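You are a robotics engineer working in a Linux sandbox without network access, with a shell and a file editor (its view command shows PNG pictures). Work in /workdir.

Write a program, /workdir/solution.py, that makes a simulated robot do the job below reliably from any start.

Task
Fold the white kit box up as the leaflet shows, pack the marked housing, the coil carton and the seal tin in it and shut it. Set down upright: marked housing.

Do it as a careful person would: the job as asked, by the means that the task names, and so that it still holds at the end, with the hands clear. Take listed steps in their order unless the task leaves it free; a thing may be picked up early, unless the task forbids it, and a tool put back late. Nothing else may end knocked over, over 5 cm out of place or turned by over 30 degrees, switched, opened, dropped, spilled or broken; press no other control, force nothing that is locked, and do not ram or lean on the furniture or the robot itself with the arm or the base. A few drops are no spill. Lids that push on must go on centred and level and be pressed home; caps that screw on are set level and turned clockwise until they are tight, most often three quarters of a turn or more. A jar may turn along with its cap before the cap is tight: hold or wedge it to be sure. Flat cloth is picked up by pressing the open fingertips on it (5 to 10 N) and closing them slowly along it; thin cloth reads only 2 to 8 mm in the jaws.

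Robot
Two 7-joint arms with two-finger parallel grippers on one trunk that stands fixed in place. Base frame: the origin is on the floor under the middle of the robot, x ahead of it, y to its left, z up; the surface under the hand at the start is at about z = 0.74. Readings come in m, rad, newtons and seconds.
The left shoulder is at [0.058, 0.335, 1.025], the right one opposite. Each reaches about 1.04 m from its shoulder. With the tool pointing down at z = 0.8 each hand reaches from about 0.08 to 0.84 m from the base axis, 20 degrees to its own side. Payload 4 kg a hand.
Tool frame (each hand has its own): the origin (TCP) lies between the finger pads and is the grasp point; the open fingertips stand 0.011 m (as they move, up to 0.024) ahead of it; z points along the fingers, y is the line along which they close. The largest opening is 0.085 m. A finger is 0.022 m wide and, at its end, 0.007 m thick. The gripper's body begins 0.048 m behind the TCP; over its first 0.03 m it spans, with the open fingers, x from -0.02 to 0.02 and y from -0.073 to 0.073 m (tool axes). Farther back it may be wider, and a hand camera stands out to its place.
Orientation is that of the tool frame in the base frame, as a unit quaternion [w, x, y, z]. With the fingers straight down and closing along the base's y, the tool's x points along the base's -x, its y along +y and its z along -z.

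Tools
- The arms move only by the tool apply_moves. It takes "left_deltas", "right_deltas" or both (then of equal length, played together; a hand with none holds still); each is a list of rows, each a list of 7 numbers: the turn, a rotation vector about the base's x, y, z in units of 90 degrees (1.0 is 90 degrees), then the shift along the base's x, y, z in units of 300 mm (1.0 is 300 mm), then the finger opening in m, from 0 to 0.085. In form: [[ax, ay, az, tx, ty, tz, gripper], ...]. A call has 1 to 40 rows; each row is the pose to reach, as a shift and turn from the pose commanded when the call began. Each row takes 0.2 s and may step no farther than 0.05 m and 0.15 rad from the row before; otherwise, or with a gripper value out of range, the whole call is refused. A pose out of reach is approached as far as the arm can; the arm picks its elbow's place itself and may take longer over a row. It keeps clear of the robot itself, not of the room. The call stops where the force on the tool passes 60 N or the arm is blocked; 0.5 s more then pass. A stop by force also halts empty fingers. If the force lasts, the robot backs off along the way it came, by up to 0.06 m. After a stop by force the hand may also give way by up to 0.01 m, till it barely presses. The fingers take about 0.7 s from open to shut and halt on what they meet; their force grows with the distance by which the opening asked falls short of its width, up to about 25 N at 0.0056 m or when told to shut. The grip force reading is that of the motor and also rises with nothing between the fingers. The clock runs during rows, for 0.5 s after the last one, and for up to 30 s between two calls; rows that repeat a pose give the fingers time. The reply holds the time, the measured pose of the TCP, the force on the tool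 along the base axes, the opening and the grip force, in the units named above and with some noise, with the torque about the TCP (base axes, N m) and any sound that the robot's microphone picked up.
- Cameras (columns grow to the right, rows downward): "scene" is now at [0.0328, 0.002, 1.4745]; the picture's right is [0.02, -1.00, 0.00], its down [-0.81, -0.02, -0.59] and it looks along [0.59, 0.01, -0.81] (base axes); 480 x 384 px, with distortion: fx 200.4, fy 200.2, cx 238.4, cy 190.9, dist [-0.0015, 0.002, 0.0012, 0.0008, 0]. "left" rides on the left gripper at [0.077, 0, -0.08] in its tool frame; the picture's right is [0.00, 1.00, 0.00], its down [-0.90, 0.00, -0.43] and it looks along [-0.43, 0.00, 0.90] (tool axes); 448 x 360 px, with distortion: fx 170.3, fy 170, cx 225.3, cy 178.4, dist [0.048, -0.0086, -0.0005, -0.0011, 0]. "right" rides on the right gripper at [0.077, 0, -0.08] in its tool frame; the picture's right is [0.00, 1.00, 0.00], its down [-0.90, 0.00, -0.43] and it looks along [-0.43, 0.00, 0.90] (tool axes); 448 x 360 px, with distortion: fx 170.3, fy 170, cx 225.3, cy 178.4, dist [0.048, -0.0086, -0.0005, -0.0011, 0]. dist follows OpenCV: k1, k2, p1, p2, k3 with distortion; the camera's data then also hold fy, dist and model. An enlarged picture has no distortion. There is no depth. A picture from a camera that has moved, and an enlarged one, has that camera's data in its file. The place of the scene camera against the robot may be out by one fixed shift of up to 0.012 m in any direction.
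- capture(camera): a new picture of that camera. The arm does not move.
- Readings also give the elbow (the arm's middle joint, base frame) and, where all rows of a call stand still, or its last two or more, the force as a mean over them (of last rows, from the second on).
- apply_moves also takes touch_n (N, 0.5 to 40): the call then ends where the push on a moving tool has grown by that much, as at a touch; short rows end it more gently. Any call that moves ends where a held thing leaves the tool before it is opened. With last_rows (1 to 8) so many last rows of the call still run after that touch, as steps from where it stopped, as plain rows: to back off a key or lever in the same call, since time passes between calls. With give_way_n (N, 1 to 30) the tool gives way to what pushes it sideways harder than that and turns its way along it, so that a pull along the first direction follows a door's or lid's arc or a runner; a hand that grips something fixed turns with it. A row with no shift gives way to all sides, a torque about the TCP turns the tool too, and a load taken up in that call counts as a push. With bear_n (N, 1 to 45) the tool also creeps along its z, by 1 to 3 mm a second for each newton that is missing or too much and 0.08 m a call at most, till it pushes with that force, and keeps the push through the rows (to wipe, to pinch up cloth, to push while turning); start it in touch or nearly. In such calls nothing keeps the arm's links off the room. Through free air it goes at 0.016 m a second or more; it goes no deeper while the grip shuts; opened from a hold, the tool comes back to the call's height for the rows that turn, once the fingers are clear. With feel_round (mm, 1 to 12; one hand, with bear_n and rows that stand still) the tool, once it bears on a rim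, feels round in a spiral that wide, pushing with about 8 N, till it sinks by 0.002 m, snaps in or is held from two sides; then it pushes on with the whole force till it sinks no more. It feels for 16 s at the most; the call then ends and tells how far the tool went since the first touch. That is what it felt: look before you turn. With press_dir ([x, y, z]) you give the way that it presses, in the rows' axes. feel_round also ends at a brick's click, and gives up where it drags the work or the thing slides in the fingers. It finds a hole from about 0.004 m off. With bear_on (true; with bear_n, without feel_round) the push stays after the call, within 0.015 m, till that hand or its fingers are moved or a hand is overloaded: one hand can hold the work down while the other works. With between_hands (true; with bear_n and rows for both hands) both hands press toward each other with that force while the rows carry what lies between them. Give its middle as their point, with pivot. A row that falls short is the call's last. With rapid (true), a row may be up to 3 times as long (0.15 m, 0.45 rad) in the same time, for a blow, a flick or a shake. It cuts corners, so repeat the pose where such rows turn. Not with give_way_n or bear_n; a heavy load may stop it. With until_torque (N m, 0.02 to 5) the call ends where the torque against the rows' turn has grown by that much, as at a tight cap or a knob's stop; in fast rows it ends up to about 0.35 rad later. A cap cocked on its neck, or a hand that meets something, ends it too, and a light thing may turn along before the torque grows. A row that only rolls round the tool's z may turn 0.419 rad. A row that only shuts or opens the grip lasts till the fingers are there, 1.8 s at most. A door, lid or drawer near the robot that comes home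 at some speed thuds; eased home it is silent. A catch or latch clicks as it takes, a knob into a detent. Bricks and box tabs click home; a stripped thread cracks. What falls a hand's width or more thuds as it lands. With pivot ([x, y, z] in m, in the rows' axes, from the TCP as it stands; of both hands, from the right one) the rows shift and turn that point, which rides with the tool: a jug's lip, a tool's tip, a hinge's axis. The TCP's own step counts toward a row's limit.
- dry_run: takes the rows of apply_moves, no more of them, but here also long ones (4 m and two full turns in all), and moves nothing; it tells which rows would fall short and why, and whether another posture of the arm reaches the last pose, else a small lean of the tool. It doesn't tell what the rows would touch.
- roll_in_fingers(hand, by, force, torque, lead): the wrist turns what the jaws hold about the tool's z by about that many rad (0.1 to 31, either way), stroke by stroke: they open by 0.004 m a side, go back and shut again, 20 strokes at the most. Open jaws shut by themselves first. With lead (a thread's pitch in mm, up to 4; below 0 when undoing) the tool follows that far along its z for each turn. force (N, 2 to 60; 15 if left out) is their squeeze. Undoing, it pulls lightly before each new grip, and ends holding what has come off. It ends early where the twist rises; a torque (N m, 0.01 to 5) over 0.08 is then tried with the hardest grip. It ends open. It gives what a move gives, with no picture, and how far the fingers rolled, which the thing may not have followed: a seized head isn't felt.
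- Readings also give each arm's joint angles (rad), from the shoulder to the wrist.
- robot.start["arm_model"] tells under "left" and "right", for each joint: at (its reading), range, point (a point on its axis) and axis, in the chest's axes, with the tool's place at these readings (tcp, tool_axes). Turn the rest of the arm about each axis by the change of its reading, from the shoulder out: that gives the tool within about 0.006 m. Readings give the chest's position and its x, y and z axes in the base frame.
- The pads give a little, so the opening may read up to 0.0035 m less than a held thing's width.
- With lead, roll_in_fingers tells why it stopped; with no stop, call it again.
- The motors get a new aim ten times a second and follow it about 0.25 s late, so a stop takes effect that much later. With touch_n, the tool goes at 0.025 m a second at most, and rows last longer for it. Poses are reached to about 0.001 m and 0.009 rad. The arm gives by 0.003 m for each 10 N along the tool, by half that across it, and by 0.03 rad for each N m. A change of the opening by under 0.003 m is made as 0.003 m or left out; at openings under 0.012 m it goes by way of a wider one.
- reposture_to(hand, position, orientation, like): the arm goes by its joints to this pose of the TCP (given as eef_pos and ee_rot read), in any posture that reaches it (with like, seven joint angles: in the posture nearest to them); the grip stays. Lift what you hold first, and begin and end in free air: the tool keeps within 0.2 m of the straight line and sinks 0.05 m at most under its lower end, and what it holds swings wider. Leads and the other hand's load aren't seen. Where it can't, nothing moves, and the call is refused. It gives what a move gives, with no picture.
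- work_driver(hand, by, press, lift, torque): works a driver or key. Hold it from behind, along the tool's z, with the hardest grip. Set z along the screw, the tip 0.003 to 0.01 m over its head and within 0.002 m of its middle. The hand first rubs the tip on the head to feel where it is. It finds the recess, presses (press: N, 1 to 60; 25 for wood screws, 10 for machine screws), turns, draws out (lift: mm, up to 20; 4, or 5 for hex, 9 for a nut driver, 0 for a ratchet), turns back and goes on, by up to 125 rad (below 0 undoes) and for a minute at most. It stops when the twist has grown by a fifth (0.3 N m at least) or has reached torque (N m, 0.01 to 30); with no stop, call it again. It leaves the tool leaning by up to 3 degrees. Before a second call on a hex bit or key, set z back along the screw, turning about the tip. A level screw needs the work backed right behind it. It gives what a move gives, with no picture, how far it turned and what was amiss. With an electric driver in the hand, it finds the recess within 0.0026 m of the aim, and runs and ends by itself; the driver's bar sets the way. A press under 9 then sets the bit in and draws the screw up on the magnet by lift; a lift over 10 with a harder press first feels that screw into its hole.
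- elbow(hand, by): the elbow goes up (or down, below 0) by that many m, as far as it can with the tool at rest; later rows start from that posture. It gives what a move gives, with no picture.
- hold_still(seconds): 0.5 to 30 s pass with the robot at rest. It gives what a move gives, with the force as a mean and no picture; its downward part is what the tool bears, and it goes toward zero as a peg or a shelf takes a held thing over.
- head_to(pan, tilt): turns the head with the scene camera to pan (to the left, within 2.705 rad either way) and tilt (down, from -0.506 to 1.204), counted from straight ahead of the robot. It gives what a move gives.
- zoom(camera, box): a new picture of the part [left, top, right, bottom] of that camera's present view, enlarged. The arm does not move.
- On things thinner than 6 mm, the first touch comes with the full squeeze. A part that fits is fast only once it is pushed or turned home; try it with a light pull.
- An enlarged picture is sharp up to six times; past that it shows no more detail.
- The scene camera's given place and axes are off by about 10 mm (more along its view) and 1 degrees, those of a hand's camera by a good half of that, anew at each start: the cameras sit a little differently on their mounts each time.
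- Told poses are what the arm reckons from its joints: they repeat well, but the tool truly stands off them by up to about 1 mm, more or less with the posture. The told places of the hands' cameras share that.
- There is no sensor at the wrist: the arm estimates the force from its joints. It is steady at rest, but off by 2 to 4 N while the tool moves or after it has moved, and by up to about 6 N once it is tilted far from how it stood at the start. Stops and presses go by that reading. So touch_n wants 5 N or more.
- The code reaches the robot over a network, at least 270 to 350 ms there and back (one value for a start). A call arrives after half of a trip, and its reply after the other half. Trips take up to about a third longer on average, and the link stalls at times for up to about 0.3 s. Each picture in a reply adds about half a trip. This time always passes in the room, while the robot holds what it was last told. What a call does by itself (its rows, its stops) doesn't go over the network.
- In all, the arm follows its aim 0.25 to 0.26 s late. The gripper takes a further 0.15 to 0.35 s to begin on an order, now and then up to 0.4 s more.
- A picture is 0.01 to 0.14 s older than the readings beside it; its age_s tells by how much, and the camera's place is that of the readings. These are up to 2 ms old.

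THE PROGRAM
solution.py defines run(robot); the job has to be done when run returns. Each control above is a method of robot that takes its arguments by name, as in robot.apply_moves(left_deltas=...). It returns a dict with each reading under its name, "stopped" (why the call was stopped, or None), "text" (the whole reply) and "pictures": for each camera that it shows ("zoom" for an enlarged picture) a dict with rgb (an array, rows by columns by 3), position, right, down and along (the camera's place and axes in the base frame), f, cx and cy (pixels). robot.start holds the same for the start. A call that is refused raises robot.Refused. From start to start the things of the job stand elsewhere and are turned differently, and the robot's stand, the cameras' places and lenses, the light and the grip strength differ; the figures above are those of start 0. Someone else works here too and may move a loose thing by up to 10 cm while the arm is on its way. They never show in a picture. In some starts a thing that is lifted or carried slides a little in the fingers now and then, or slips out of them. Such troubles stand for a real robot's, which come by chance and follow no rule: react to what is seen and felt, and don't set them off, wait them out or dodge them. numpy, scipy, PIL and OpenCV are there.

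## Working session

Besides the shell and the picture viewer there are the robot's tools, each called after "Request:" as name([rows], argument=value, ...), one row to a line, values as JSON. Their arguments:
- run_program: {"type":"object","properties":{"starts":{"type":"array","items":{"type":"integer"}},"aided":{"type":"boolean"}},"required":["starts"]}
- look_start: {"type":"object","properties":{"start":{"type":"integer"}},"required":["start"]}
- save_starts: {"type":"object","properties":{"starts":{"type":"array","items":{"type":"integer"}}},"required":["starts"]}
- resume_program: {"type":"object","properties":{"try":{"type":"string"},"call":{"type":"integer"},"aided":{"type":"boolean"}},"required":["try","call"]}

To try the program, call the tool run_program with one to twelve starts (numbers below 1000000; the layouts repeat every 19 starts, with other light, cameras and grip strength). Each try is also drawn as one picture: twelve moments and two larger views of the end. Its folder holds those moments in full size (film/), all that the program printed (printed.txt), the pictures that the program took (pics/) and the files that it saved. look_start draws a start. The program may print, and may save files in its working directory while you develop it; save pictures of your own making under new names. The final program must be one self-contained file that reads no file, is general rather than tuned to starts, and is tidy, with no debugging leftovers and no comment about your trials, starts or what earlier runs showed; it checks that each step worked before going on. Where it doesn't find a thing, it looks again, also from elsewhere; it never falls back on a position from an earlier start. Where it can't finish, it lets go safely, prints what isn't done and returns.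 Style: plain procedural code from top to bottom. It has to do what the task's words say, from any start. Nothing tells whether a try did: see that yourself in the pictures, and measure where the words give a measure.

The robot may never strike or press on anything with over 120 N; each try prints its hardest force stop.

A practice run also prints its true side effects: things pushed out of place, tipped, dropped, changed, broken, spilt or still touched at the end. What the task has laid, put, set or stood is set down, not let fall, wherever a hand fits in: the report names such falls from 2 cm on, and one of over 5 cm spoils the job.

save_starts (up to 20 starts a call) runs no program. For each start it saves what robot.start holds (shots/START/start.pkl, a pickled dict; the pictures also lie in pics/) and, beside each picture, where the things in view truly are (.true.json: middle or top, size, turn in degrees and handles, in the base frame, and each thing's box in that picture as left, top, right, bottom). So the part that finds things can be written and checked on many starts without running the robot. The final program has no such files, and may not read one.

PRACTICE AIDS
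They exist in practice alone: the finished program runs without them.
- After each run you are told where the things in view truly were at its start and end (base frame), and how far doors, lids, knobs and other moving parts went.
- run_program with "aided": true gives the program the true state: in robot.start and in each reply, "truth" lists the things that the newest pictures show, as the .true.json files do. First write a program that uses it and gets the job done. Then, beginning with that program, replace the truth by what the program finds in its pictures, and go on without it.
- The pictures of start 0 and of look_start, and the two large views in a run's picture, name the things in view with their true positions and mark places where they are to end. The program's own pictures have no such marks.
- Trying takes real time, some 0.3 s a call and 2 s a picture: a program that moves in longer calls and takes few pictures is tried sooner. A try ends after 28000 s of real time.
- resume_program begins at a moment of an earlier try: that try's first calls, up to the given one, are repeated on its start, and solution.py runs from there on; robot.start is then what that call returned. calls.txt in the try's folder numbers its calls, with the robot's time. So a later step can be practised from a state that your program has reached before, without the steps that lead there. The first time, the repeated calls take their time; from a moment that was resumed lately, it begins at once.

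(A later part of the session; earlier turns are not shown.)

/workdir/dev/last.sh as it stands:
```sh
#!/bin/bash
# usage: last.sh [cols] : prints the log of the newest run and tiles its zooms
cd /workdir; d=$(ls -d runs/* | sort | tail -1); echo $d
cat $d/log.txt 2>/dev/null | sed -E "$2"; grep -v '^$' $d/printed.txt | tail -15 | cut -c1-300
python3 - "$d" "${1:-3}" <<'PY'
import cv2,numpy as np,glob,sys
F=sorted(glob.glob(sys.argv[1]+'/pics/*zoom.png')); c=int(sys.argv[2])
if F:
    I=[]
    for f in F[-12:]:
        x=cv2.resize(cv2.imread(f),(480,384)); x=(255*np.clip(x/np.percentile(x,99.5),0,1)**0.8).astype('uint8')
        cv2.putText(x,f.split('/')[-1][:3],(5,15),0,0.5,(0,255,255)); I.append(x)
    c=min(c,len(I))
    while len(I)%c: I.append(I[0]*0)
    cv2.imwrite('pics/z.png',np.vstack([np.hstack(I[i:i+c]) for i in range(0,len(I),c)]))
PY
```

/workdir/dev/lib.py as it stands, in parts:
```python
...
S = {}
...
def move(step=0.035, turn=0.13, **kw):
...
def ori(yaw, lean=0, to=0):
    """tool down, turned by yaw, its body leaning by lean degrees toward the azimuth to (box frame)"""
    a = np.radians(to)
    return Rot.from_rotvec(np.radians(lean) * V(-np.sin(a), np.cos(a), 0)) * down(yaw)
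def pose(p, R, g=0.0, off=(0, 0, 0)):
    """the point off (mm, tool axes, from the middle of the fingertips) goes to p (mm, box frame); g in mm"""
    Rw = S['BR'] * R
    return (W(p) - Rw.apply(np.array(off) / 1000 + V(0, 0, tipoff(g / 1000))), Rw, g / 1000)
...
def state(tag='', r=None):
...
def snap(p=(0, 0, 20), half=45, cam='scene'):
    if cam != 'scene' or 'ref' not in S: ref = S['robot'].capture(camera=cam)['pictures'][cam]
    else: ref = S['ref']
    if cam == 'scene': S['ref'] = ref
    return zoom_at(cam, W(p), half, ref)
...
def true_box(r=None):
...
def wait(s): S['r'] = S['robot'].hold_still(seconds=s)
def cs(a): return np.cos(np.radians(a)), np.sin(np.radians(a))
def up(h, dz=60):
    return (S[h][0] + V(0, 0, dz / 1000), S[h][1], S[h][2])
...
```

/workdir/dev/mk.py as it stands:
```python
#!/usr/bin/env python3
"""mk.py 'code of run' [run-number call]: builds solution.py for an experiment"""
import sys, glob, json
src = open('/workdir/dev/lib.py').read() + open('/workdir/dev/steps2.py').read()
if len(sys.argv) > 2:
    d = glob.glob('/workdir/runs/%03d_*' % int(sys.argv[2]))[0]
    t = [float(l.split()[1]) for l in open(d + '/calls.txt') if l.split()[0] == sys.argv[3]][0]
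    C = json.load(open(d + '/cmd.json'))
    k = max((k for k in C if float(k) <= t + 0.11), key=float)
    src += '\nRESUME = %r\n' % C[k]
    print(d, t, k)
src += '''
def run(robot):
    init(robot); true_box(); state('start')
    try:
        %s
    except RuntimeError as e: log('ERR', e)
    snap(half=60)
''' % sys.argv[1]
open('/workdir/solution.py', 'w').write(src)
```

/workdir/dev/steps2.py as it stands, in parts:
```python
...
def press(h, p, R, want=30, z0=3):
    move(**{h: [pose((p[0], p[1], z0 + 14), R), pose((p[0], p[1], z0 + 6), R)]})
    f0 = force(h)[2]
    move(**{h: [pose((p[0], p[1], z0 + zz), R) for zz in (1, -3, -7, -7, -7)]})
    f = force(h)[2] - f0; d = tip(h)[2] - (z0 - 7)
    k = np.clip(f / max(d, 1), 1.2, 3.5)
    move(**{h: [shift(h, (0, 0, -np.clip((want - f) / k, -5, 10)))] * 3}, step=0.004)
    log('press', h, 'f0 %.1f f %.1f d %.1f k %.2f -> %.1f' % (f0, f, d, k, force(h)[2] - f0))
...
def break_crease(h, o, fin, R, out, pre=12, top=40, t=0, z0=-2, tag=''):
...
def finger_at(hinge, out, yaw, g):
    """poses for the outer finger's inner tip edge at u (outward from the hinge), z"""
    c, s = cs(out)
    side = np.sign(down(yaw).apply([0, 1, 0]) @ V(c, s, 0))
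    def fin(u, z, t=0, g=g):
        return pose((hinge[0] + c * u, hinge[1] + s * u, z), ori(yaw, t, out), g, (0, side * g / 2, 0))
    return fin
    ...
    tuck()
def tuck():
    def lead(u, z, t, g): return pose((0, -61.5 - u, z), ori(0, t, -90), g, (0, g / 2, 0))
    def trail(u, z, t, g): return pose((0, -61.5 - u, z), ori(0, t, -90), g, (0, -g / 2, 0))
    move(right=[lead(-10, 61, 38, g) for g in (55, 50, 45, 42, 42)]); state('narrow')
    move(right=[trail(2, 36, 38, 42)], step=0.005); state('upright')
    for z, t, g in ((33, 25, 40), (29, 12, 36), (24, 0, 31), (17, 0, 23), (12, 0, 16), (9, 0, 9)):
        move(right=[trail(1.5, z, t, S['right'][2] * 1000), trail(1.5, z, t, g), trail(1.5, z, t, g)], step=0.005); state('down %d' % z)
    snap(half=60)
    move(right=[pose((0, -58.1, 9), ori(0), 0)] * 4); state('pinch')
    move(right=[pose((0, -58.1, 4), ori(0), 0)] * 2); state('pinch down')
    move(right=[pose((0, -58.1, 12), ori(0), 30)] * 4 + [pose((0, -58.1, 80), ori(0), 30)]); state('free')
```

Request:
resume_program(try="023_start12", call=63, aided=true)

```text
start 12: the program ran to its end; ended at 164 s after 14 calls; force stops 0; side effects: kit box is still touched; picture: runs/024_start12/film.png
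truly, at the start (base frame, m): white kit box middle [0.454, 0.152, 0.741], turned -3.0 degrees; marked housing middle [0.461, -0.198, 0.756], turned 101.0 degrees; white kit box inside top [0.454, 0.153, 0.743], turned -3.0 degrees; coil carton middle [0.374, -0.121, 0.755], turned 73.0 degrees; seal tin middle [0.57, -0.194, 0.75], turned -49.0 degrees; white kit box right side middle [0.557, 0.147, 0.741], turned to 0.0 degrees (shut 90.0, open 0.0); white kit box right front ear middle [0.553, 0.062, 0.741], turned to -0.0 degrees (shut 90.0, open 0.0); white kit box front wall middle [0.45, 0.069, 0.741], turned to -0.0 degrees (shut 90.0, open 0.0); white kit box right back ear middle [0.561, 0.229, 0.741], turned to 0.0 degrees (shut 90.0, open 0.0); white kit box wall top middle [0.449, 0.044, 0.741], turned to -0.0 degrees (shut 90.0, open 0.0); white kit box back wall middle [0.458, 0.235, 0.741], turned to -0.0 degrees (shut 90.0, open 0.0); white kit box inner wall middle [0.448, 0.019, 0.741], turned to 0.0 degrees (shut 90.0, open 0.0); white kit box left side middle [0.351, 0.157, 0.741], turned to 0.0 degrees (shut 90.0, open 0.0); leaflet middle [0.769, 0.034, 0.873], turned -96.0 degrees; white kit box right lid wing middle [0.555, 0.311, 0.741], turned to 0.0 degrees (shut 90.0, open 0.0); white kit box left front ear middle [0.347, 0.072, 0.741], turned to -0.0 degrees (shut 90.0, open 0.0)
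truly, at the end (base frame, m): white kit box middle [0.461, 0.15, 0.741], turned -6.0 degrees; marked housing middle [0.461, -0.198, 0.756], turned 101.0 degrees; white kit box inside top [0.461, 0.152, 0.743], turned -6.0 degrees; coil carton middle [0.374, -0.121, 0.755], turned 73.0 degrees; seal tin middle [0.57, -0.194, 0.75], turned -49.0 degrees; white kit box back wall middle [0.469, 0.233, 0.742], turned to 0.7 degrees (shut 90.0, open 0.0); white kit box inner wall middle [0.454, 0.08, 0.792], turned to 69.7 degrees (shut 90.0, open 0.0); white kit box right back ear middle [0.527, 0.203, 0.767], turned to 88.1 degrees (shut 90.0, open 0.0); white kit box left back ear middle [0.405, 0.215, 0.767], turned to 87.6 degrees (shut 90.0, open 0.0); white kit box wall top middle [0.452, 0.062, 0.779], turned to 29.6 degrees (shut 90.0, open 0.0); white kit box front wall middle [0.453, 0.076, 0.759], turned to 52.1 degrees (shut 90.0, open 0.0); white kit box left front ear middle [0.396, 0.097, 0.768], turned to 87.6 degrees (shut 90.0, open 0.0); white kit box right front ear middle [0.513, 0.086, 0.767], turned to 87.9 degrees (shut 90.0, open 0.0); white kit box right side middle [0.545, 0.142, 0.763], turned to 80.2 degrees (shut 90.0, open 0.0); white kit box left side middle [0.375, 0.159, 0.763], turned to 78.8 degrees (shut 90.0, open 0.0); white kit box lid middle [0.476, 0.311, 0.742], turned to -0.4 degrees (shut 90.0, open 0.0)
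truly, parts that move: white kit box right side turns from 90 (shut) to 0 (open) degrees: 0 at the start, 0 to 87.5 on the way, 80.2 at the end; white kit box right front ear turns from 90 (shut) to 0 (open) degrees: -0 at the start, -0 to 94.1 on the way, 87.9 at the end; white kit box front wall turns from 90 (shut) to 0 (open) degrees: -0 at the start, -0 to 91.5 on the way, 52.1 at the end; white kit box right back ear turns from 90 (shut) to 0 (open) degrees: 0 at the start, 0 to 88.2 on the way, 88.1 at the end; white kit box wall top turns from 90 (shut) to 0 (open) degrees: -0 at the start, -0 to 59.2 on the way, 29.6 at the end; white kit box back wall turns from 90 (shut) to 0 (open) degrees: -0 at the start, -0 to 1.3 on the way, 0.7 at the end; white kit box inner wall turns from 90 (shut) to 0 (open) degrees: 0 at the start, 0 to 121.1 on the way, 69.7 at the end; white kit box left side turns from 90 (shut) to 0 (open) degrees: 0 at the start, 0 to 87.5 on the way, 78.8 at the end
```

```bash
cd /workdir && dev/last.sh 2 's/LBe=[0-9]+ RBe=[0-9]+ //; s/\| L [^R]*//'
```

```text
runs/024_start12
start | t143 Ls=76 Rs=75 LFe=89 RFe=89 F=87 T=11 I=45 B=1 box 0,0,1 -6 R 0.4,-76.2,42.9 F2,-2,2 g60.1 
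narrow | t144 Ls=76 Rs=75 LFe=88 RFe=89 F=83 T=13 I=51 B=1 box 0,0,1 -6 R 0.1,-68.5,48.9 F-0,-2,1 g42.5 
upright | t146 Ls=76 Rs=76 LFe=94 RFe=94 F=92 T=14 I=55 B=1 box 0,0,1 -6 R 0.5,-47.9,49.5 F3,-2,0 g42.5 
down 33 | t148 Ls=76 Rs=76 LFe=93 RFe=93 F=91 T=12 I=75 B=1 box 0,0,1 -6 R 0.7,-44.8,44.7 F2,-3,4 g40.0 
down 29 | t150 Ls=78 Rs=78 LFe=92 RFe=92 F=91 T=13 I=89 B=1 box 0,0,1 -6 R 0.6,-44.2,40.9 F1,-2,14 g37.2 
down 24 | t152 Ls=80 Rs=80 LFe=92 RFe=92 F=91 T=15 I=100 B=1 box 0,0,1 -6 R 0.6,-45.5,37.4 F-1,-5,20 g34.1 
down 17 | t154 Ls=82 Rs=82 LFe=91 RFe=91 F=91 T=19 I=106 B=1 box 0,0,1 -6 R 0.6,-47.4,32.5 F-0,-2,23 g29.9 
down 12 | t156 Ls=83 Rs=83 LFe=90 RFe=90 F=89 T=24 I=112 B=1 box 0,0,1 -6 R 0.5,-50.0,28.0 F-0,-1,22 g26.8 
down 9 | t158 Ls=86 Rs=86 LFe=90 RFe=90 F=90 T=37 I=117 B=1 box 0,0,1 -6 R 0.5,-53.2,21.4 F2,3,17 g20.5 
pinch | t160 Ls=87 Rs=87 LFe=90 RFe=90 F=91 T=58 I=121 B=1 box 0,0,1 -6 R 0.5,-58.2,14.8 F0,-3,11 g9.2 
pinch down | t161 Ls=88 Rs=88 LFe=90 RFe=90 F=91 T=59 I=120 B=1 box 0,0,1 -6 R 0.5,-58.2,14.7 F-1,-6,19 g9.2 
free | t163 Ls=79 Rs=80 LFe=88 RFe=88 F=52 T=30 I=70 B=1 box 1,0,1 -6 R 0.7,-58.9,80.7 F1,-0,-1 g29.9 
```

```bash
cd /workdir && python3 - <<'E'
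s=open('dev/steps2.py').read()
a=s.index("def tuck():")
s=s[:a]+'''def tuck(x=-45):
    def lead(u, z, t, g): return pose((x, -61.5 - u, z), ori(0, t, -90), g, (0, g / 2, 0))
    def trail(u, z, t, g): return pose((x, -61.5 - u, z), ori(0, t, -90), g, (0, -g / 2, 0))
    move(right=[lead(-10, 61, 38, g) for g in (55, 50, 45, 42, 42)]); state('narrow')
    move(right=[trail(2, 36, 38, 42)], step=0.005); state('upright')
    for z, t, g in ((33, 25, 40), (29, 12, 36), (24, 0, 31), (17, 0, 23), (12, 0, 16), (9, 0, 9)):
        move(right=[trail(1.5, z, t, S['right'][2] * 1000), trail(1.5, z, t, g), trail(1.5, z, t, g)], step=0.005); state('down %d' % z)
    move(right=[pose((x, -58.1, 9), ori(0), 0)] * 4); state('pinch')
def click():
    R = ori(0, 40, 90)
    move(left=[pose((0, 42, 40), R), pose((50, 20, 75), R), pose((52, -56, 68), R)]); state('over')
    snap(half=60)
    for z in (56, 52, 48, 44, 40, 36):
        move(left=[pose((52, -56, z), R)] * 2); state('top %d' % z)
    move(left=[pose((52, -56, 70), R), pose((40, 20, 90), R)], step=0.02); state('off')
    p = S['right'][0]
    move(right=[(p, S['right'][1], 0.03)] * 4); move(right=up('right', 80)); state('free')
'''
open('dev/steps2.py','w').write(s)
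E
dev/mk.py 'tuck(); click()' 23 63
```

```text
/workdir/runs/023_start12 142.6 142.6
```

Request:
resume_program(try="023_start12", call=63, aided=true)

```text
start 12: the program ran to its end; ended at 177 s after 22 calls; force stops 0; side effects: kit box front is still touched; kit box inner is still touched; picture: runs/025_start12/film.png
truly, at the start (base frame, m): white kit box middle [0.454, 0.152, 0.741], turned -3.0 degrees; marked housing middle [0.461, -0.198, 0.756], turned 101.0 degrees; white kit box inside top [0.454, 0.153, 0.743], turned -3.0 degrees; coil carton middle [0.374, -0.121, 0.755], turned 73.0 degrees; seal tin middle [0.57, -0.194, 0.75], turned -49.0 degrees; white kit box right side middle [0.557, 0.147, 0.741], turned to 0.0 degrees (shut 90.0, open 0.0); white kit box right front ear middle [0.553, 0.062, 0.741], turned to -0.0 degrees (shut 90.0, open 0.0); white kit box front wall middle [0.45, 0.069, 0.741], turned to -0.0 degrees (shut 90.0, open 0.0); white kit box right back ear middle [0.561, 0.229, 0.741], turned to 0.0 degrees (shut 90.0, open 0.0); white kit box wall top middle [0.449, 0.044, 0.741], turned to -0.0 degrees (shut 90.0, open 0.0); white kit box back wall middle [0.458, 0.235, 0.741], turned to -0.0 degrees (shut 90.0, open 0.0); white kit box inner wall middle [0.448, 0.019, 0.741], turned to 0.0 degrees (shut 90.0, open 0.0); white kit box left side middle [0.351, 0.157, 0.741], turned to 0.0 degrees (shut 90.0, open 0.0); leaflet middle [0.769, 0.034, 0.873], turned -96.0 degrees; white kit box right lid wing middle [0.555, 0.311, 0.741], turned to 0.0 degrees (shut 90.0, open 0.0); white kit box left front ear middle [0.347, 0.072, 0.741], turned to -0.0 degrees (shut 90.0, open 0.0)
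truly, at the end (base frame, m): white kit box middle [0.455, 0.136, 0.791], turned -7.0 degrees; marked housing middle [0.461, -0.198, 0.756], turned 101.0 degrees; white kit box inside top [0.455, 0.138, 0.792], turned -7.0 degrees; coil carton middle [0.374, -0.121, 0.755], turned 73.0 degrees; seal tin middle [0.57, -0.194, 0.75], turned -49.0 degrees; white kit box left front ear middle [0.399, 0.089, 0.833], turned to 89.1 degrees (shut 90.0, open 0.0); white kit box wall top middle [0.457, 0.083, 0.847], turned to 44.4 degrees (shut 90.0, open 0.0); white kit box inner wall middle [0.456, 0.098, 0.832], turned to 93.2 degrees (shut 90.0, open 0.0); white kit box front wall middle [0.453, 0.078, 0.824], turned to 85.8 degrees (shut 90.0, open 0.0); white kit box right back ear middle [0.521, 0.191, 0.793], turned to 88.0 degrees (shut 90.0, open 0.0); white kit box left side middle [0.377, 0.149, 0.824], turned to 86.4 degrees (shut 90.0, open 0.0); white kit box right side middle [0.54, 0.13, 0.8], turned to 86.4 degrees (shut 90.0, open 0.0); white kit box back wall middle [0.462, 0.217, 0.775], turned to 1.5 degrees (shut 90.0, open 0.0); white kit box right front ear middle [0.508, 0.076, 0.816], turned to 89.1 degrees (shut 90.0, open 0.0); white kit box left back ear middle [0.406, 0.204, 0.81], turned to 87.5 degrees (shut 90.0, open 0.0); white kit box lid middle [0.469, 0.294, 0.764], turned to 1.4 degrees (shut 90.0, open 0.0)
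truly, parts that move: white kit box right side turns from 90 (shut) to 0 (open) degrees: 0 at the start, 0 to 87.8 on the way, 86.4 at the end; white kit box right front ear turns from 90 (shut) to 0 (open) degrees: -0 at the start, -0 to 93.5 on the way, 89.1 at the end; white kit box front wall turns from 90 (shut) to 0 (open) degrees: -0 at the start, -0 to 91.3 on the way, 85.8 at the end; white kit box right back ear turns from 90 (shut) to 0 (open) degrees: 0 at the start, 0 to 88.1 on the way, 88 at the end; white kit box wall top turns from 90 (shut) to 0 (open) degrees: -0 at the start, -0 to 62.5 on the way, 44.4 at the end; white kit box back wall turns from 90 (shut) to 0 (open) degrees: -0 at the start, -0.1 to 1.5 on the way, 1.5 at the end; white kit box inner wall turns from 90 (shut) to 0 (open) degrees: 0 at the start, 0 to 120.9 on the way, 93.2 at the end; white kit box left side turns from 90 (shut) to 0 (open) degrees: 0 at the start, 0 to 87.8 on the way, 86.4 at the end
```

```bash
cd /workdir && dev/last.sh 2 's/LBe=[0-9]+ RBe=[0-9]+ //'
```

```text
runs/025_start12
start | t143 Ls=76 Rs=75 LFe=89 RFe=89 F=87 T=11 I=45 B=1 box 0,0,1 -6 | L 1.1,45.5,4.7 F-2,1,29 g0.0 R 0.4,-76.2,42.9 F2,-2,2 g60.1 
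narrow | t145 Ls=76 Rs=75 LFe=88 RFe=89 F=78 T=15 I=59 B=1 box 0,0,1 -6 | L 1.2,45.4,4.7 F-2,1,28 g0.0 R -44.6,-67.9,49.0 F1,0,2 g42.0 
upright | t146 Ls=76 Rs=76 LFe=94 RFe=94 F=91 T=14 I=55 B=1 box 0,0,1 -6 | L 1.2,45.3,4.7 F-2,1,29 g0.0 R -45.1,-47.7,49.3 F2,-2,-0 g42.0 
down 33 | t148 Ls=77 Rs=77 LFe=93 RFe=93 F=91 T=14 I=75 B=1 box 0,0,1 -6 | L 1.2,45.3,4.7 F-2,1,28 g0.0 R -44.1,-45.8,43.7 F2,-3,5 g39.6 
down 29 | t151 Ls=79 Rs=79 LFe=92 RFe=92 F=91 T=14 I=89 B=1 box 0,0,1 -6 | L 1.3,45.3,4.7 F-1,1,28 g0.0 R -44.2,-44.2,40.2 F1,-1,11 g37.6 
down 24 | t153 Ls=80 Rs=80 LFe=92 RFe=92 F=91 T=16 I=100 B=1 box 0,0,1 -6 | L 1.3,45.3,4.7 F-1,0,28 g0.0 R -44.4,-45.4,36.7 F-2,-4,19 g34.8 
down 17 | t155 Ls=82 Rs=82 LFe=91 RFe=91 F=91 T=20 I=107 B=1 box 0,0,1 -6 | L 1.4,45.4,4.7 F-1,1,28 g0.0 R -44.1,-47.7,32.1 F-1,-2,23 g29.7 
down 12 | t156 Ls=83 Rs=83 LFe=89 RFe=89 F=89 T=25 I=112 B=1 box 0,0,1 -6 | L 1.4,45.4,4.7 F-1,1,28 g0.0 R -44.1,-50.2,27.9 F-2,-2,25 g26.4 
down 9 | t158 Ls=85 Rs=85 LFe=90 RFe=90 F=89 T=38 I=116 B=1 box 0,0,1 -6 | L 1.4,45.4,4.8 F-1,0,28 g0.0 R -44.3,-53.0,21.5 F-1,2,19 g20.5 
pinch | t160 Ls=87 Rs=87 LFe=90 RFe=90 F=91 T=58 I=121 B=1 box 0,0,1 -6 | L 1.5,45.4,4.8 F-1,1,28 g0.0 R -44.2,-58.2,16.0 F-2,-3,14 g9.2 
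over | t162 Ls=88 Rs=88 LFe=90 RFe=90 F=91 T=60 I=120 box 0,1,2 -6 | L 52.3,-55.4,68.6 F1,0,-0 g0.0 R -44.1,-57.9,15.9 F-2,-3,15 g9.2 
top 56 | t165 Ls=88 Rs=88 LFe=90 RFe=90 F=91 T=60 I=120 box 1,1,2 -6 | L 52.5,-56.5,56.6 F1,-0,1 g0.0 R -44.1,-57.9,15.8 F-2,-3,14 g9.2 
top 52 | t166 Ls=88 Rs=88 LFe=90 RFe=90 F=91 T=60 I=120 box 1,1,2 -6 | L 52.5,-56.6,52.7 F1,-0,1 g0.0 R -44.0,-57.7,15.8 F-2,-3,14 g9.2 
top 48 | t167 Ls=88 Rs=88 LFe=90 RFe=90 F=91 T=60 I=119 box 1,1,2 -6 | L 52.7,-56.6,51.0 F0,0,6 g0.0 R -44.0,-57.7,15.8 F-2,-3,14 g9.2 
top 44 | t168 Ls=88 Rs=88 LFe=90 RFe=90 F=91 T=60 I=119 box 1,1,2 -6 | L 52.7,-56.8,50.8 F-1,2,12 g0.0 R -44.0,-57.7,15.8 F-2,-3,14 g9.2 
top 40 | t170 Ls=88 Rs=88 LFe=90 RFe=90 F=91 T=61 I=119 box 1,1,2 -6 | L 52.9,-56.7,50.7 F-3,1,20 g0.0 R -43.9,-57.7,15.7 F-1,-3,14 g9.2 
top 36 | t171 Ls=88 Rs=88 LFe=90 RFe=90 F=90 T=62 I=118 box 1,1,2 -6 tilt1 | L 53.0,-56.8,50.4 F-4,2,28 g0.0 R -43.8,-57.6,15.6 F-1,-3,14 g9.2 
off | t173 Ls=88 Rs=88 LFe=90 RFe=90 F=90 T=62 I=117 box 1,1,2 -6 | L 40.0,20.0,90.4 F2,-0,-0 g0.0 R -43.7,-57.4,15.5 F-1,-1,12 g9.2 
free | t177 Ls=86 Rs=86 LFe=89 RFe=89 F=86 T=44 I=93 B=2 Lid=1 box -3,-15,51 -7 tilt14 | L 40.4,19.9,90.4 F2,-0,-0 g0.0 R -44.4,-58.8,89.2 F0,0,-1 g30.8 
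```

View /workdir/pics/z.png

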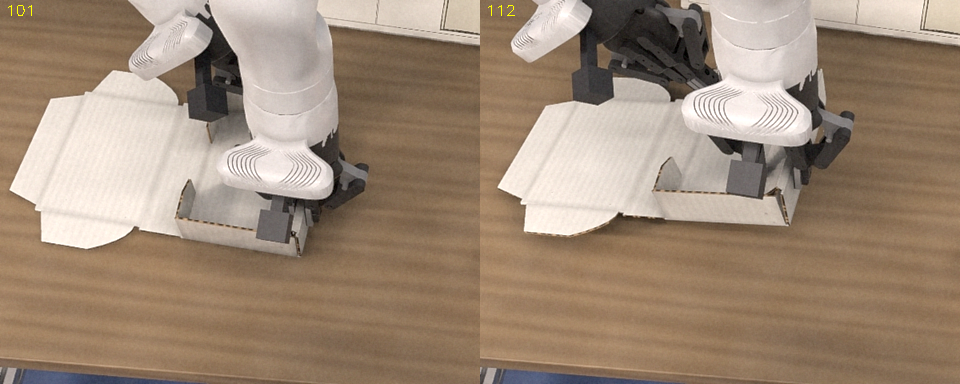

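```bash
cd /workdir && python3 - <<'E'
s=open('dev/steps2.py').read()
a=s.index("def click():")
s=s[:a]+'''def click(x=-45):
    R = ori(0, 40, 90)
    for z in (4, -2, -8):
        move(right=[pose((x, -58.1, z), ori(0), 0)] * 2); state('drag %d' % z)
    move(left=[pose((0, 42, 40), R), pose((50, 20, 75), R), pose((52, -58, 68), R)]); state('over')
    for z in (48, 42, 36, 30):
        move(left=[pose((52, -58, z), R)] * 2); state('top %d' % z)
    p = S['right'][0]
    move(right=[pose((x, -58.1, 6), ori(0), 0)] * 2); state('ease')
    move(left=[pose((52, -56, 70), R), pose((40, 20, 90), R)], step=0.02); state('off')
    move(right=[pose((x, -58.1, 8), ori(0), 30)] * 4); state('open')
'''
open('dev/steps2.py','w').write(s)
E
grep " 1[56][09]\." runs/025_start12/calls.txt
```

```text
72 160.3 s apply_moves
80 169.5 s apply_moves
```

```bash
cd /workdir && dev/mk.py 'click()' 25 72
```

```text
/workdir/runs/025_start12 160.3 160.3
```

Request:
resume_program(try="025_start12", call=72, aided=true)

```text
start 12: the program ran to its end; ended at 177 s after 13 calls; force stops 0; side effects: none; picture: runs/026_start12/film.png
truly, at the start (base frame, m): white kit box middle [0.454, 0.152, 0.741], turned -3.0 degrees; marked housing middle [0.461, -0.198, 0.756], turned 101.0 degrees; white kit box inside top [0.454, 0.153, 0.743], turned -3.0 degrees; coil carton middle [0.374, -0.121, 0.755], turned 73.0 degrees; seal tin middle [0.57, -0.194, 0.75], turned -49.0 degrees; white kit box right side middle [0.557, 0.147, 0.741], turned to 0.0 degrees (shut 90.0, open 0.0); white kit box right front ear middle [0.553, 0.062, 0.741], turned to -0.0 degrees (shut 90.0, open 0.0); white kit box front wall middle [0.45, 0.069, 0.741], turned to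 -0.0 degrees (shut 90.0, open 0.0); white kit box right back ear middle [0.561, 0.229, 0.741], turned to 0.0 degrees (shut 90.0, open 0.0); white kit box wall top middle [0.449, 0.044, 0.741], turned to -0.0 degrees (shut 90.0, open 0.0); white kit box back wall middle [0.458, 0.235, 0.741], turned to -0.0 degrees (shut 90.0, open 0.0); white kit box inner wall middle [0.448, 0.019, 0.741], turned to 0.0 degrees (shut 90.0, open 0.0); white kit box left side middle [0.351, 0.157, 0.741], turned to 0.0 degrees (shut 90.0, open 0.0); leaflet middle [0.769, 0.034, 0.873], turned -96.0 degrees; white kit box right lid wing middle [0.555, 0.311, 0.741], turned to 0.0 degrees (shut 90.0, open 0.0); white kit box left front ear middle [0.347, 0.072, 0.741], turned to -0.0 degrees (shut 90.0, open 0.0)
truly, at the end (base frame, m): white kit box middle [0.459, 0.15, 0.741], turned -6.0 degrees; marked housing middle [0.461, -0.198, 0.756], turned 101.0 degrees; white kit box inside top [0.459, 0.152, 0.743], turned -6.0 degrees; coil carton middle [0.374, -0.121, 0.755], turned 73.0 degrees; seal tin middle [0.57, -0.194, 0.75], turned -49.0 degrees; white kit box left front ear middle [0.399, 0.097, 0.764], turned to 89.5 degrees (shut 90.0, open 0.0); white kit box inner wall middle [0.454, 0.096, 0.764], turned to 97.3 degrees (shut 90.0, open 0.0); white kit box front wall middle [0.453, 0.089, 0.763], turned to 89.4 degrees (shut 90.0, open 0.0); white kit box wall top middle [0.453, 0.092, 0.785], turned to 81.6 degrees (shut 90.0, open 0.0); white kit box left side middle [0.377, 0.158, 0.763], turned to 88.9 degrees (shut 90.0, open 0.0); white kit box right back ear middle [0.522, 0.203, 0.763], turned to 88.1 degrees (shut 90.0, open 0.0); white kit box right front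 ear middle [0.508, 0.087, 0.764], turned to 89.5 degrees (shut 90.0, open 0.0); white kit box right side middle [0.54, 0.142, 0.763], turned to 88.9 degrees (shut 90.0, open 0.0); white kit box left back ear middle [0.407, 0.215, 0.763], turned to 87.6 degrees (shut 90.0, open 0.0); white kit box back wall middle [0.467, 0.233, 0.741], turned to 0.0 degrees (shut 90.0, open 0.0); white kit box lid middle [0.475, 0.311, 0.742], turned to 0.0 degrees (shut 90.0, open 0.0)
truly, parts that move: white kit box right side turns from 90 (shut) to 0 (open) degrees: 0 at the start, 0 to 88.9 on the way, 88.9 at the end; white kit box right front ear turns from 90 (shut) to 0 (open) degrees: -0 at the start, -0 to 93.5 on the way, 89.5 at the end; white kit box front wall turns from 90 (shut) to 0 (open) degrees: -0 at the start, -0 to 91.3 on the way, 89.4 at the end; white kit box right back ear turns from 90 (shut) to 0 (open) degrees: 0 at the start, 0 to 88.1 on the way, 88.1 at the end; white kit box wall top turns from 90 (shut) to 0 (open) degrees: -0 at the start, -0 to 83.4 on the way, 81.6 at the end; white kit box back wall turns from 90 (shut) to 0 (open) degrees: -0 at the start, -0.2 to 1.1 on the way, 0 at the end; white kit box inner wall turns from 90 (shut) to 0 (open) degrees: 0 at the start, 0 to 120.9 on the way, 97.3 at the end; white kit box left side turns from 90 (shut) to 0 (open) degrees: 0 at the start, 0 to 88.9 on the way, 88.9 at the end
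```

```bash
cd /workdir && dev/last.sh 2 's/LBe=[0-9]+ RBe=[0-9]+ //'
```

```text
runs/026_start12
start | t160 Ls=87 Rs=87 LFe=90 RFe=90 F=91 T=58 I=121 B=1 box 0,0,1 -6 | L 1.4,45.4,4.8 F-1,1,28 g0.0 R -43.9,-58.2,15.9 F-2,-3,14 g9.2 
drag 4 | t162 Ls=88 Rs=88 LFe=90 RFe=90 F=91 T=59 I=120 B=1 box 0,0,1 -6 | L 1.4,45.4,4.8 F-1,1,28 g0.0 R -43.8,-58.0,15.8 F-1,-5,21 g9.2 
drag -2 | t163 Ls=88 Rs=88 LFe=90 RFe=90 F=91 T=60 I=119 B=1 box 0,0,1 -6 | L 1.4,45.5,4.8 F-1,1,28 g0.0 R -44.2,-58.2,14.6 F-2,-8,29 g9.2 
drag -8 | t164 Ls=88 Rs=88 LFe=90 RFe=90 F=91 T=60 I=119 B=1 box 1,1,1 -6 | L 1.4,45.5,4.8 F-1,1,28 g0.0 R -43.1,-58.1,9.1 F-2,-8,29 g9.2 
over | t166 Ls=88 Rs=88 LFe=90 RFe=90 F=90 T=61 I=118 box 1,1,2 -6 | L 52.1,-58.3,68.3 F1,-1,-0 g0.0 R -43.0,-57.9,7.9 F-2,-8,27 g9.2 
top 48 | t167 Ls=88 Rs=88 LFe=90 RFe=90 F=90 T=62 I=118 box 1,1,2 -6 | L 52.1,-59.2,52.2 F0,-1,7 g0.0 R -43.0,-57.8,7.8 F-2,-8,27 g9.2 
top 42 | t169 Ls=88 Rs=88 LFe=90 RFe=90 F=90 T=66 I=114 box 1,1,2 -6 | L 52.5,-59.5,50.5 F-1,0,16 g0.0 R -43.0,-57.8,7.3 F-2,-7,26 g9.2 
   KEY heard click, click
top 36 | t170 Ls=89 Rs=89 LFe=90 RFe=90 F=90 T=80 I=100 box 1,1,2 -6 tilt1 | L 52.5,-59.4,48.4 F-3,2,25 g0.0 R -42.9,-57.6,5.7 F-1,-6,22 g9.2 
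top 30 | t171 Ls=89 Rs=89 LFe=90 RFe=90 F=90 T=82 I=98 box 1,1,2 -6 tilt1 | L 52.7,-59.7,48.0 F-5,4,36 g0.0 R -42.8,-57.6,5.5 F-1,-6,22 g9.2 
ease | t172 Ls=89 Rs=89 LFe=90 RFe=90 F=90 T=83 I=97 box 1,0,3 -6 tilt1 | L 53.0,-59.9,48.0 F-5,3,37 g0.0 R -43.0,-58.3,5.2 F3,0,-1 g9.2 
off | t174 Ls=89 Rs=89 LFe=90 RFe=90 F=90 T=83 I=97 box -1,1,2 -6 | L 40.2,19.6,90.8 F1,-1,0 g0.0 R -44.5,-58.3,5.7 F1,-2,1 g9.2 
open | t176 Ls=89 Rs=89 LFe=90 RFe=90 F=89 T=82 I=97 box -1,0,1 -6 | L 40.3,19.6,90.5 F1,-1,0 g0.0 R -44.6,-58.7,7.9 F1,-0,1 g30.4 
```

```bash
cd /workdir && cat >> dev/steps2.py <<'E'
def wings(amax=175):
    RR = ori(0, 35, -90)
    true_box()
    move(right=up('right', 90), left=pose((0, 150, 110), ori(0, 15, 90)))
    move(right=pose((0, 100, 100), RR), left=pose((-120, 180, 90), ori(0)))
    move(right=pose((0, 126, 50), RR))
    press('right', (0, 126), RR)
    for sx in (-1, 1):
        true_box()
        out = 90 - 90 * sx
        def fin(u, z, t=0, lean=0):
            return pose((sx * (77.3 + u), 182, z), Rot.from_euler('x', -lean, degrees=True) * ori(0, t, out), 0, (11 * sx, 0, 0))
        move(left=fin(40, 70))
        break_crease('left', 'right', fin, 34, out, z0=-2 if sx > 0 else 0, top=45, tag='wing')
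        true_box()
        r = 25
        def arc(a):
            c, s = cs(a); return fin(r * c + 1.5 * s, 1.5 + r * s - 1.5 * c, max(0, 8 - max(0, a - 45) / 2), min(10, max(0, a - 45) / 5))
        move(left=[fin(34, 3, 8)] + [arc(a) for a in np.linspace(15, 135, 10)], step=0.012); state('wing 135')
        move(left=[arc(a) for a in np.linspace(145, amax, 4)], step=0.012); state('wing over')
        wait(6); state('wing held')
        move(left=[arc(a) for a in np.linspace(amax, 80, 5)[1:]], step=0.02)
        move(left=up('left', 45)); state('wing rest')
def flap(amax=175):
    RR = ori(0, 35, -90)
    true_box()
    fin = finger_at((20, 217.8), 90, 0, 24)
    move(right=pose((-25, 155, 30), RR), left=fin(40, 70, 12))
    press('right', (-25, 158), RR)
    true_box()
    break_crease('left', 'right', fin, 34, 90, t=12, z0=0, top=45, tag='flap')
    true_box()
    r = 25
    def arc(a):
        c, s = cs(a); return fin(r * c + 1.5 * s, 1.5 + r * s - 1.5 * c, 22)
    move(left=[fin(34, 4, 22)] + [arc(a) for a in np.linspace(15, 135, 10)], step=0.012); state('flap 135')
    move(left=[arc(a) for a in np.linspace(145, amax, 4)], step=0.012); state('flap over')
    wait(6); state('flap held')
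    move(left=[arc(a) for a in np.linspace(amax, 80, 5)[1:]], step=0.02)
    move(left=up('left', 60)); state('flap rest')
E
tail -3 runs/026_start12/calls.txt; dev/mk.py 'snap((0,150,20)); wings(); snap((0,100,20),70); flap()' 26 83
```

```text
83 176.1 s apply_moves
84 176.4 s capture
85 176.9 s zoom
/workdir/runs/026_start12 176.1 176.1
```

Request:
resume_program(try="026_start12", call=83, aided=true)

```text
start 12: the program ran to its end; ended at 272 s after 46 calls; force stops 0; side effects: kit box lid is still touched; picture: runs/027_start12/film.png
truly, at the start (base frame, m): white kit box middle [0.454, 0.152, 0.741], turned -3.0 degrees; marked housing middle [0.461, -0.198, 0.756], turned 101.0 degrees; white kit box inside top [0.454, 0.153, 0.743], turned -3.0 degrees; coil carton middle [0.374, -0.121, 0.755], turned 73.0 degrees; seal tin middle [0.57, -0.194, 0.75], turned -49.0 degrees; white kit box right side middle [0.557, 0.147, 0.741], turned to 0.0 degrees (shut 90.0, open 0.0); white kit box right front ear middle [0.553, 0.062, 0.741], turned to -0.0 degrees (shut 90.0, open 0.0); white kit box front wall middle [0.45, 0.069, 0.741], turned to -0.0 degrees (shut 90.0, open 0.0); white kit box right back ear middle [0.561, 0.229, 0.741], turned to 0.0 degrees (shut 90.0, open 0.0); white kit box wall top middle [0.449, 0.044, 0.741], turned to -0.0 degrees (shut 90.0, open 0.0); white kit box back wall middle [0.458, 0.235, 0.741], turned to -0.0 degrees (shut 90.0, open 0.0); white kit box inner wall middle [0.448, 0.019, 0.741], turned to 0.0 degrees (shut 90.0, open 0.0); white kit box left side middle [0.351, 0.157, 0.741], turned to 0.0 degrees (shut 90.0, open 0.0); leaflet middle [0.769, 0.034, 0.873], turned -96.0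 degrees; white kit box right lid wing middle [0.555, 0.311, 0.741], turned to 0.0 degrees (shut 90.0, open 0.0); white kit box left front ear middle [0.347, 0.072, 0.741], turned to -0.0 degrees (shut 90.0, open 0.0)
truly, at the end (base frame, m): white kit box middle [0.457, 0.163, 0.742], turned -7.0 degrees; marked housing middle [0.461, -0.198, 0.756], turned 101.0 degrees; white kit box inside top [0.457, 0.164, 0.743], turned -7.0 degrees; coil carton middle [0.374, -0.121, 0.755], turned 73.0 degrees; seal tin middle [0.57, -0.194, 0.75], turned -49.0 degrees; white kit box lid middle [0.475, 0.323, 0.741], turned to 0.1 degrees (shut 90.0, open 0.0); white kit box left lid wing middle [0.402, 0.334, 0.757], turned to 101.6 degrees (shut 90.0, open 0.0); white kit box back wall middle [0.466, 0.245, 0.741], turned to -0.1 degrees (shut 90.0, open 0.0); white kit box lid flap middle [0.481, 0.375, 0.758], turned to 102.0 degrees (shut 90.0, open 0.0); white kit box left back ear middle [0.406, 0.228, 0.763], turned to 87.5 degrees (shut 90.0, open 0.0); white kit box right lid wing middle [0.549, 0.317, 0.757], turned to 102.0 degrees (shut 90.0, open 0.0); white kit box right back ear middle [0.521, 0.215, 0.763], turned to 88.0 degrees (shut 90.0, open 0.0); white kit box left side middle [0.375, 0.172, 0.763], turned to 88.7 degrees (shut 90.0, open 0.0); white kit box right side middle [0.538, 0.153, 0.763], turned to 88.7 degrees (shut 90.0, open 0.0); white kit box inner wall middle [0.45, 0.108, 0.764], turned to 97.4 degrees (shut 90.0, open 0.0); white kit box wall top middle [0.45, 0.104, 0.785], turned to 81.5 degrees (shut 90.0, open 0.0)
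truly, parts that move: white kit box right side turns from 90 (shut) to 0 (open) degrees: 0 at the start, 0 to 88.9 on the way, 88.7 at the end; white kit box right front ear turns from 90 (shut) to 0 (open) degrees: -0 at the start, -0 to -0 on the way, -0 at the end; white kit box front wall turns from 90 (shut) to 0 (open) degrees: -0 at the start, -0 to 90.6 on the way, 89.4 at the end; white kit box right back ear turns from 90 (shut) to 0 (open) degrees: 0 at the start, 0 to 88.1 on the way, 88 at the end; white kit box wall top turns from 90 (shut) to 0 (open) degrees: -0 at the start, -0 to 83.4 on the way, 81.5 at the end; white kit box back wall turns from 90 (shut) to 0 (open) degrees: -0 at the start, -0.2 to 1.1 on the way, -0.1 at the end; white kit box inner wall turns from 90 (shut) to 0 (open) degrees: 0 at the start, 0 to 120.9 on the way, 97.4 at the end; white kit box left side turns from 90 (shut) to 0 (open) degrees: 0 at the start, 0 to 88.9 on the way, 88.7 at the end
```

```bash
cd /workdir && dev/last.sh 2 's/Ls=.*I=[0-9]+ //'
```

```text
runs/027_start12
start | t176 box 0,0,1 -6 | L 41.2,19.4,90.3 F1,-1,0 g0.0 R -43.7,-58.2,7.9 F1,-0,1 g30.4 
press right f0 0.9 f 8.9 d 8.5 k 1.20 -> 19.9
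wing push | t193 box 1,1,2 -6 | L -120.9,183.0,1.5 F-18,1,9 g0.0 R 1.8,125.6,4.3 F7,-4,20 g0.0 
wing arc | t196 Lw=7 box 1,1,2 -7 | L -100.1,181.5,24.0 F1,-1,1 g0.0 R 4.0,125.7,4.4 F9,-4,20 g0.0 
wing rel | t197 Lw=7 box 1,1,2 -7 | L -129.7,181.5,4.4 F1,-2,1 g0.0 R 3.8,125.7,4.3 F2,-5,21 g0.0 
wing 135 | t201 Lw=121 box 0,0,2 -8 | L -72.1,182.7,21.5 F-3,-2,5 g0.0 R 4.2,125.5,4.5 F6,-3,20 g0.0 
wing over | t202 Lw=171 box 0,0,2 -8 | L -61.7,182.5,7.3 F2,-2,5 g0.0 R 4.2,125.5,4.5 F6,-2,20 g0.0 
wing held | t209 Lw=172 box 0,0,2 -8 | L -61.8,182.5,7.1 F1,-2,5 g0.0 R 4.0,125.5,4.5 F6,-2,20 g0.0 
wing rest | t212 Lw=102 box 0,0,2 -8 | L -93.9,181.4,71.6 F1,-1,-1 g0.0 R 3.9,125.5,4.5 F6,-2,20 g0.0 
wing push | t219 Lw=102 box -1,1,2 -7 | L 119.2,183.9,1.8 F14,2,1 g0.0 R -3.3,126.4,4.3 F-3,-4,23 g0.0 
wing arc | t222 Lw=102 Rw=46 box -1,1,2 -7 | L 107.8,184.8,27.1 F10,3,4 g0.0 R -4.4,126.5,4.5 F-3,-4,22 g0.0 
wing rel | t224 Lw=102 Rw=20 box -1,1,2 -7 | L 129.8,180.9,4.4 F1,-1,1 g0.0 R -4.4,126.5,4.5 F2,-2,21 g0.0 
wing 135 | t227 Lw=102 Rw=129 box 0,0,2 -7 | L 74.4,182.5,22.7 F5,-0,3 g0.0 R 0.4,125.8,4.5 F2,-2,20 g0.0 
wing over | t228 Lw=102 Rw=172 box 0,0,2 -7 | L 64.9,182.2,7.8 F1,-1,4 g0.0 R 0.4,125.8,4.5 F2,-2,20 g0.0 
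wing held | t235 Lw=102 Rw=172 box 0,0,2 -7 | L 64.8,182.2,7.8 F1,-1,5 g0.0 R 0.4,125.8,4.5 F2,-2,20 g0.0 
wing rest | t239 Lw=102 Rw=102 box 0,1,2 -7 | L 93.7,181.2,70.8 F0,-1,-0 g0.0 R 0.4,125.9,4.5 F2,-2,20 g0.0 
press right f0 0.3 f 11.6 d 8.3 k 1.39 -> 22.7
flap push | t252 Lw=102 Rw=102 box 1,1,2 -7 | L 20.9,239.3,4.9 F-0,16,4 g27.3 R -17.0,156.5,4.1 F-1,-13,23 g0.0 
flap arc | t254 Fl=50 Lw=102 Rw=102 box 1,1,2 -7 | L 20.9,227.1,31.0 F-0,13,10 g26.4 R -16.8,156.6,4.0 F-1,-13,23 g0.0 
flap rel | t256 Fl=19 Lw=102 Rw=102 box 1,1,2 -7 | L 20.4,247.2,7.0 F0,-2,1 g24.0 R -16.9,156.6,4.3 F1,-1,19 g0.0 
flap 135 | t260 Fl=129 Lw=102 Rw=102 box 0,0,2 -7 | L 20.9,191.2,26.9 F1,2,3 g24.4 R -19.0,155.3,4.2 F1,-1,19 g0.0 
flap over | t261 Fl=172 Lw=102 Rw=102 box 0,0,2 -7 | L 20.8,182.4,12.7 F1,1,7 g24.0 R -18.9,155.3,4.2 F1,-1,19 g0.0 
flap held | t268 Fl=172 Lw=102 Rw=102 box 0,0,2 -7 | L 20.8,182.2,12.8 F1,1,7 g24.0 R -18.8,155.4,4.2 F1,-1,19 g0.0 
flap rest | t271 Fl=102 Lw=102 Rw=102 box 0,0,2 -7 | L 19.9,212.5,90.6 F0,-0,-0 g24.0 R -18.9,155.4,4.3 F1,-0,19 g0.0 
```

```bash
cd /workdir && cat >> dev/steps2.py <<'E'
def lid_up():
    RR = ori(0, 35, -90)
    true_box()
    fin = finger_at((0, 61.5), 90, 0, 60)
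    R = 157.8
    move(right=up('right', 90), left=fin(R + 10, 90, 12))
    move(right=pose((0, -62, 90), RR))
    press('right', (0, -62), RR, 18, 46)
    true_box()
    move(left=[fin(R + 8, 12, 12), fin(R + 4, 1, 12), fin(R + 4, 1, 12)], step=0.02); state('lid down')
    pre = 7
    def arc(a): return fin(R * cs(a)[0] - pre - a / 10, 1 + R * cs(a)[1], 12)
    move(left=[arc(0)] * 2, step=0.004); state('lid push')
    for A in ((2, 4, 7, 10), (14, 18, 22), (26, 30, 35)):
        move(left=[arc(a) for a in A], step=0.012); state('lid arc')
    move(left=[fin(R + 5, 75, 20), fin(R + 30, 30, 35), fin(R + 15, 10, 40)], step=0.02); state('lid rel')
    for A in ((4, 10, 20, 30), (40, 50, 60), (70, 80, 90)):
        move(left=[fin((143 - a / 6) * cs(a)[0], (143 - a / 6) * cs(a)[1], 40) for a in A], step=0.015); state('lid up')
    snap((0, 60, 60), 70)
    move(left=[fin(135 * cs(a)[0], 135 * cs(a)[1], 40) for a in (70, 50, 35)] + [fin(200, 60, 38)], step=0.025); state('lid rel')
def shut():
    true_box()
    def lead(u, z, t, g): return pose((0, 61.5 + u, z), ori(0, t, 90), g, (0, -g / 2, 0))
    def trail(u, z, t, g): return pose((0, 61.5 + u, z), ori(0, t, 90), g, (0, g / 2, 0))
    for u, z in ((110, 58), (70, 58), (40, 60), (20, 62), (5, 63), (-10, 63)):
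        move(left=[lead(u, z, 38, 60)], step=0.012); state('roll %d' % u)
    move(left=[lead(-10, 63, 38, g) for g in (55, 50, 46, 46)]); state('narrow')
    move(left=[trail(1, 36, 38, 46)], step=0.005); state('upright')
    snap((0, 0, 50), 60)
    for z, t in ((35, 30), (34, 24), (33, 18), (32, 14), (30, 12)):
        move(left=[trail(0, z, t, 46)], step=0.005); state('down %d' % t)
    snap((0, 0, 50), 60)
    move(left=[trail(0, 50, 30, 46), trail(30, 90, 30, 46)], step=0.01); state('off')
    wait(3); state('later')
E
tail -3 runs/027_start12/calls.txt; dev/mk.py 'lid_up(); shut()' 27 127
```

```text
127 269.8 s apply_moves
128 270.9 s apply_moves
129 271.3 s zoom
/workdir/runs/027_start12 269.8 269.8
```

Request:
resume_program(try="027_start12", call=127, aided=true)

```text
start 12: the program ran to its end; ended at 328 s after 35 calls; force stops 0; side effects: kit box lid is still touched; kit box flap is still touched; picture: runs/028_start12/film.png
truly, at the start (base frame, m): white kit box middle [0.454, 0.152, 0.741], turned -3.0 degrees; marked housing middle [0.461, -0.198, 0.756], turned 101.0 degrees; white kit box inside top [0.454, 0.153, 0.743], turned -3.0 degrees; coil carton middle [0.374, -0.121, 0.755], turned 73.0 degrees; seal tin middle [0.57, -0.194, 0.75], turned -49.0 degrees; white kit box right side middle [0.557, 0.147, 0.741], turned to 0.0 degrees (shut 90.0, open 0.0); white kit box right front ear middle [0.553, 0.062, 0.741], turned to -0.0 degrees (shut 90.0, open 0.0); white kit box front wall middle [0.45, 0.069, 0.741], turned to -0.0 degrees (shut 90.0, open 0.0); white kit box right back ear middle [0.561, 0.229, 0.741], turned to 0.0 degrees (shut 90.0, open 0.0); white kit box wall top middle [0.449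, 0.044, 0.741], turned to -0.0 degrees (shut 90.0, open 0.0); white kit box back wall middle [0.458, 0.235, 0.741], turned to -0.0 degrees (shut 90.0, open 0.0); white kit box inner wall middle [0.448, 0.019, 0.741], turned to 0.0 degrees (shut 90.0, open 0.0); white kit box left side middle [0.351, 0.157, 0.741], turned to 0.0 degrees (shut 90.0, open 0.0); leaflet middle [0.769, 0.034, 0.873], turned -96.0 degrees; white kit box right lid wing middle [0.555, 0.311, 0.741], turned to 0.0 degrees (shut 90.0, open 0.0); white kit box left front ear middle [0.347, 0.072, 0.741], turned to -0.0 degrees (shut 90.0, open 0.0)
truly, at the end (base frame, m): white kit box middle [0.452, 0.126, 0.756], turned -6.0 degrees; marked housing middle [0.461, -0.198, 0.756], turned 101.0 degrees; white kit box inside top [0.452, 0.127, 0.757], turned -6.0 degrees; coil carton middle [0.374, -0.121, 0.755], turned 73.0 degrees; seal tin middle [0.57, -0.194, 0.75], turned -49.0 degrees; white kit box lid middle [0.466, 0.25, 0.84], turned to 33.2 degrees (shut 90.0, open 0.0); white kit box wall top middle [0.445, 0.059, 0.785], turned to 82.5 degrees (shut 90.0, open 0.0); white kit box inner wall middle [0.446, 0.068, 0.765], turned to 96.4 degrees (shut 90.0, open 0.0); white kit box lid flap middle [0.468, 0.262, 0.897], turned to 91.4 degrees (shut 90.0, open 0.0); white kit box front wall middle [0.445, 0.061, 0.763], turned to 89.4 degrees (shut 90.0, open 0.0); white kit box left front ear middle [0.391, 0.07, 0.764], turned to 89.5 degrees (shut 90.0, open 0.0); white kit box left lid wing middle [0.392, 0.246, 0.849], turned to 101.6 degrees (shut 90.0, open 0.0); white kit box right lid wing middle [0.538, 0.23, 0.849], turned to 101.9 degrees (shut 90.0, open 0.0); white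 kit box back wall middle [0.461, 0.204, 0.78], turned to 14.8 degrees (shut 90.0, open 0.0); white kit box right side middle [0.533, 0.112, 0.777], turned to 88.7 degrees (shut 90.0, open 0.0); white kit box left side middle [0.37, 0.13, 0.777], turned to 88.7 degrees (shut 90.0, open 0.0)
truly, parts that move: white kit box right side turns from 90 (shut) to 0 (open) degrees: 0 at the start, 0 to 88.9 on the way, 88.7 at the end; white kit box right front ear turns from 90 (shut) to 0 (open) degrees: -0 at the start, -0 to -0 on the way, -0 at the end; white kit box front wall turns from 90 (shut) to 0 (open) degrees: -0 at the start, -0 to 90.8 on the way, 89.4 at the end; white kit box right back ear turns from 90 (shut) to 0 (open) degrees: 0 at the start, 0 to 88.1 on the way, 87.6 at the end; white kit box wall top turns from 90 (shut) to 0 (open) degrees: -0 at the start, -0 to 82.5 on the way, 82.5 at the end; white kit box back wall turns from 90 (shut) to 0 (open) degrees: -0 at the start, -0.3 to 68.5 on the way, 14.8 at the end; white kit box inner wall turns from 90 (shut) to 0 (open) degrees: 0 at the start, 0 to 97.5 on the way, 96.4 at the end; white kit box left side turns from 90 (shut) to 0 (open) degrees: 0 at the start, 0 to 88.9 on the way, 88.7 at the end
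```

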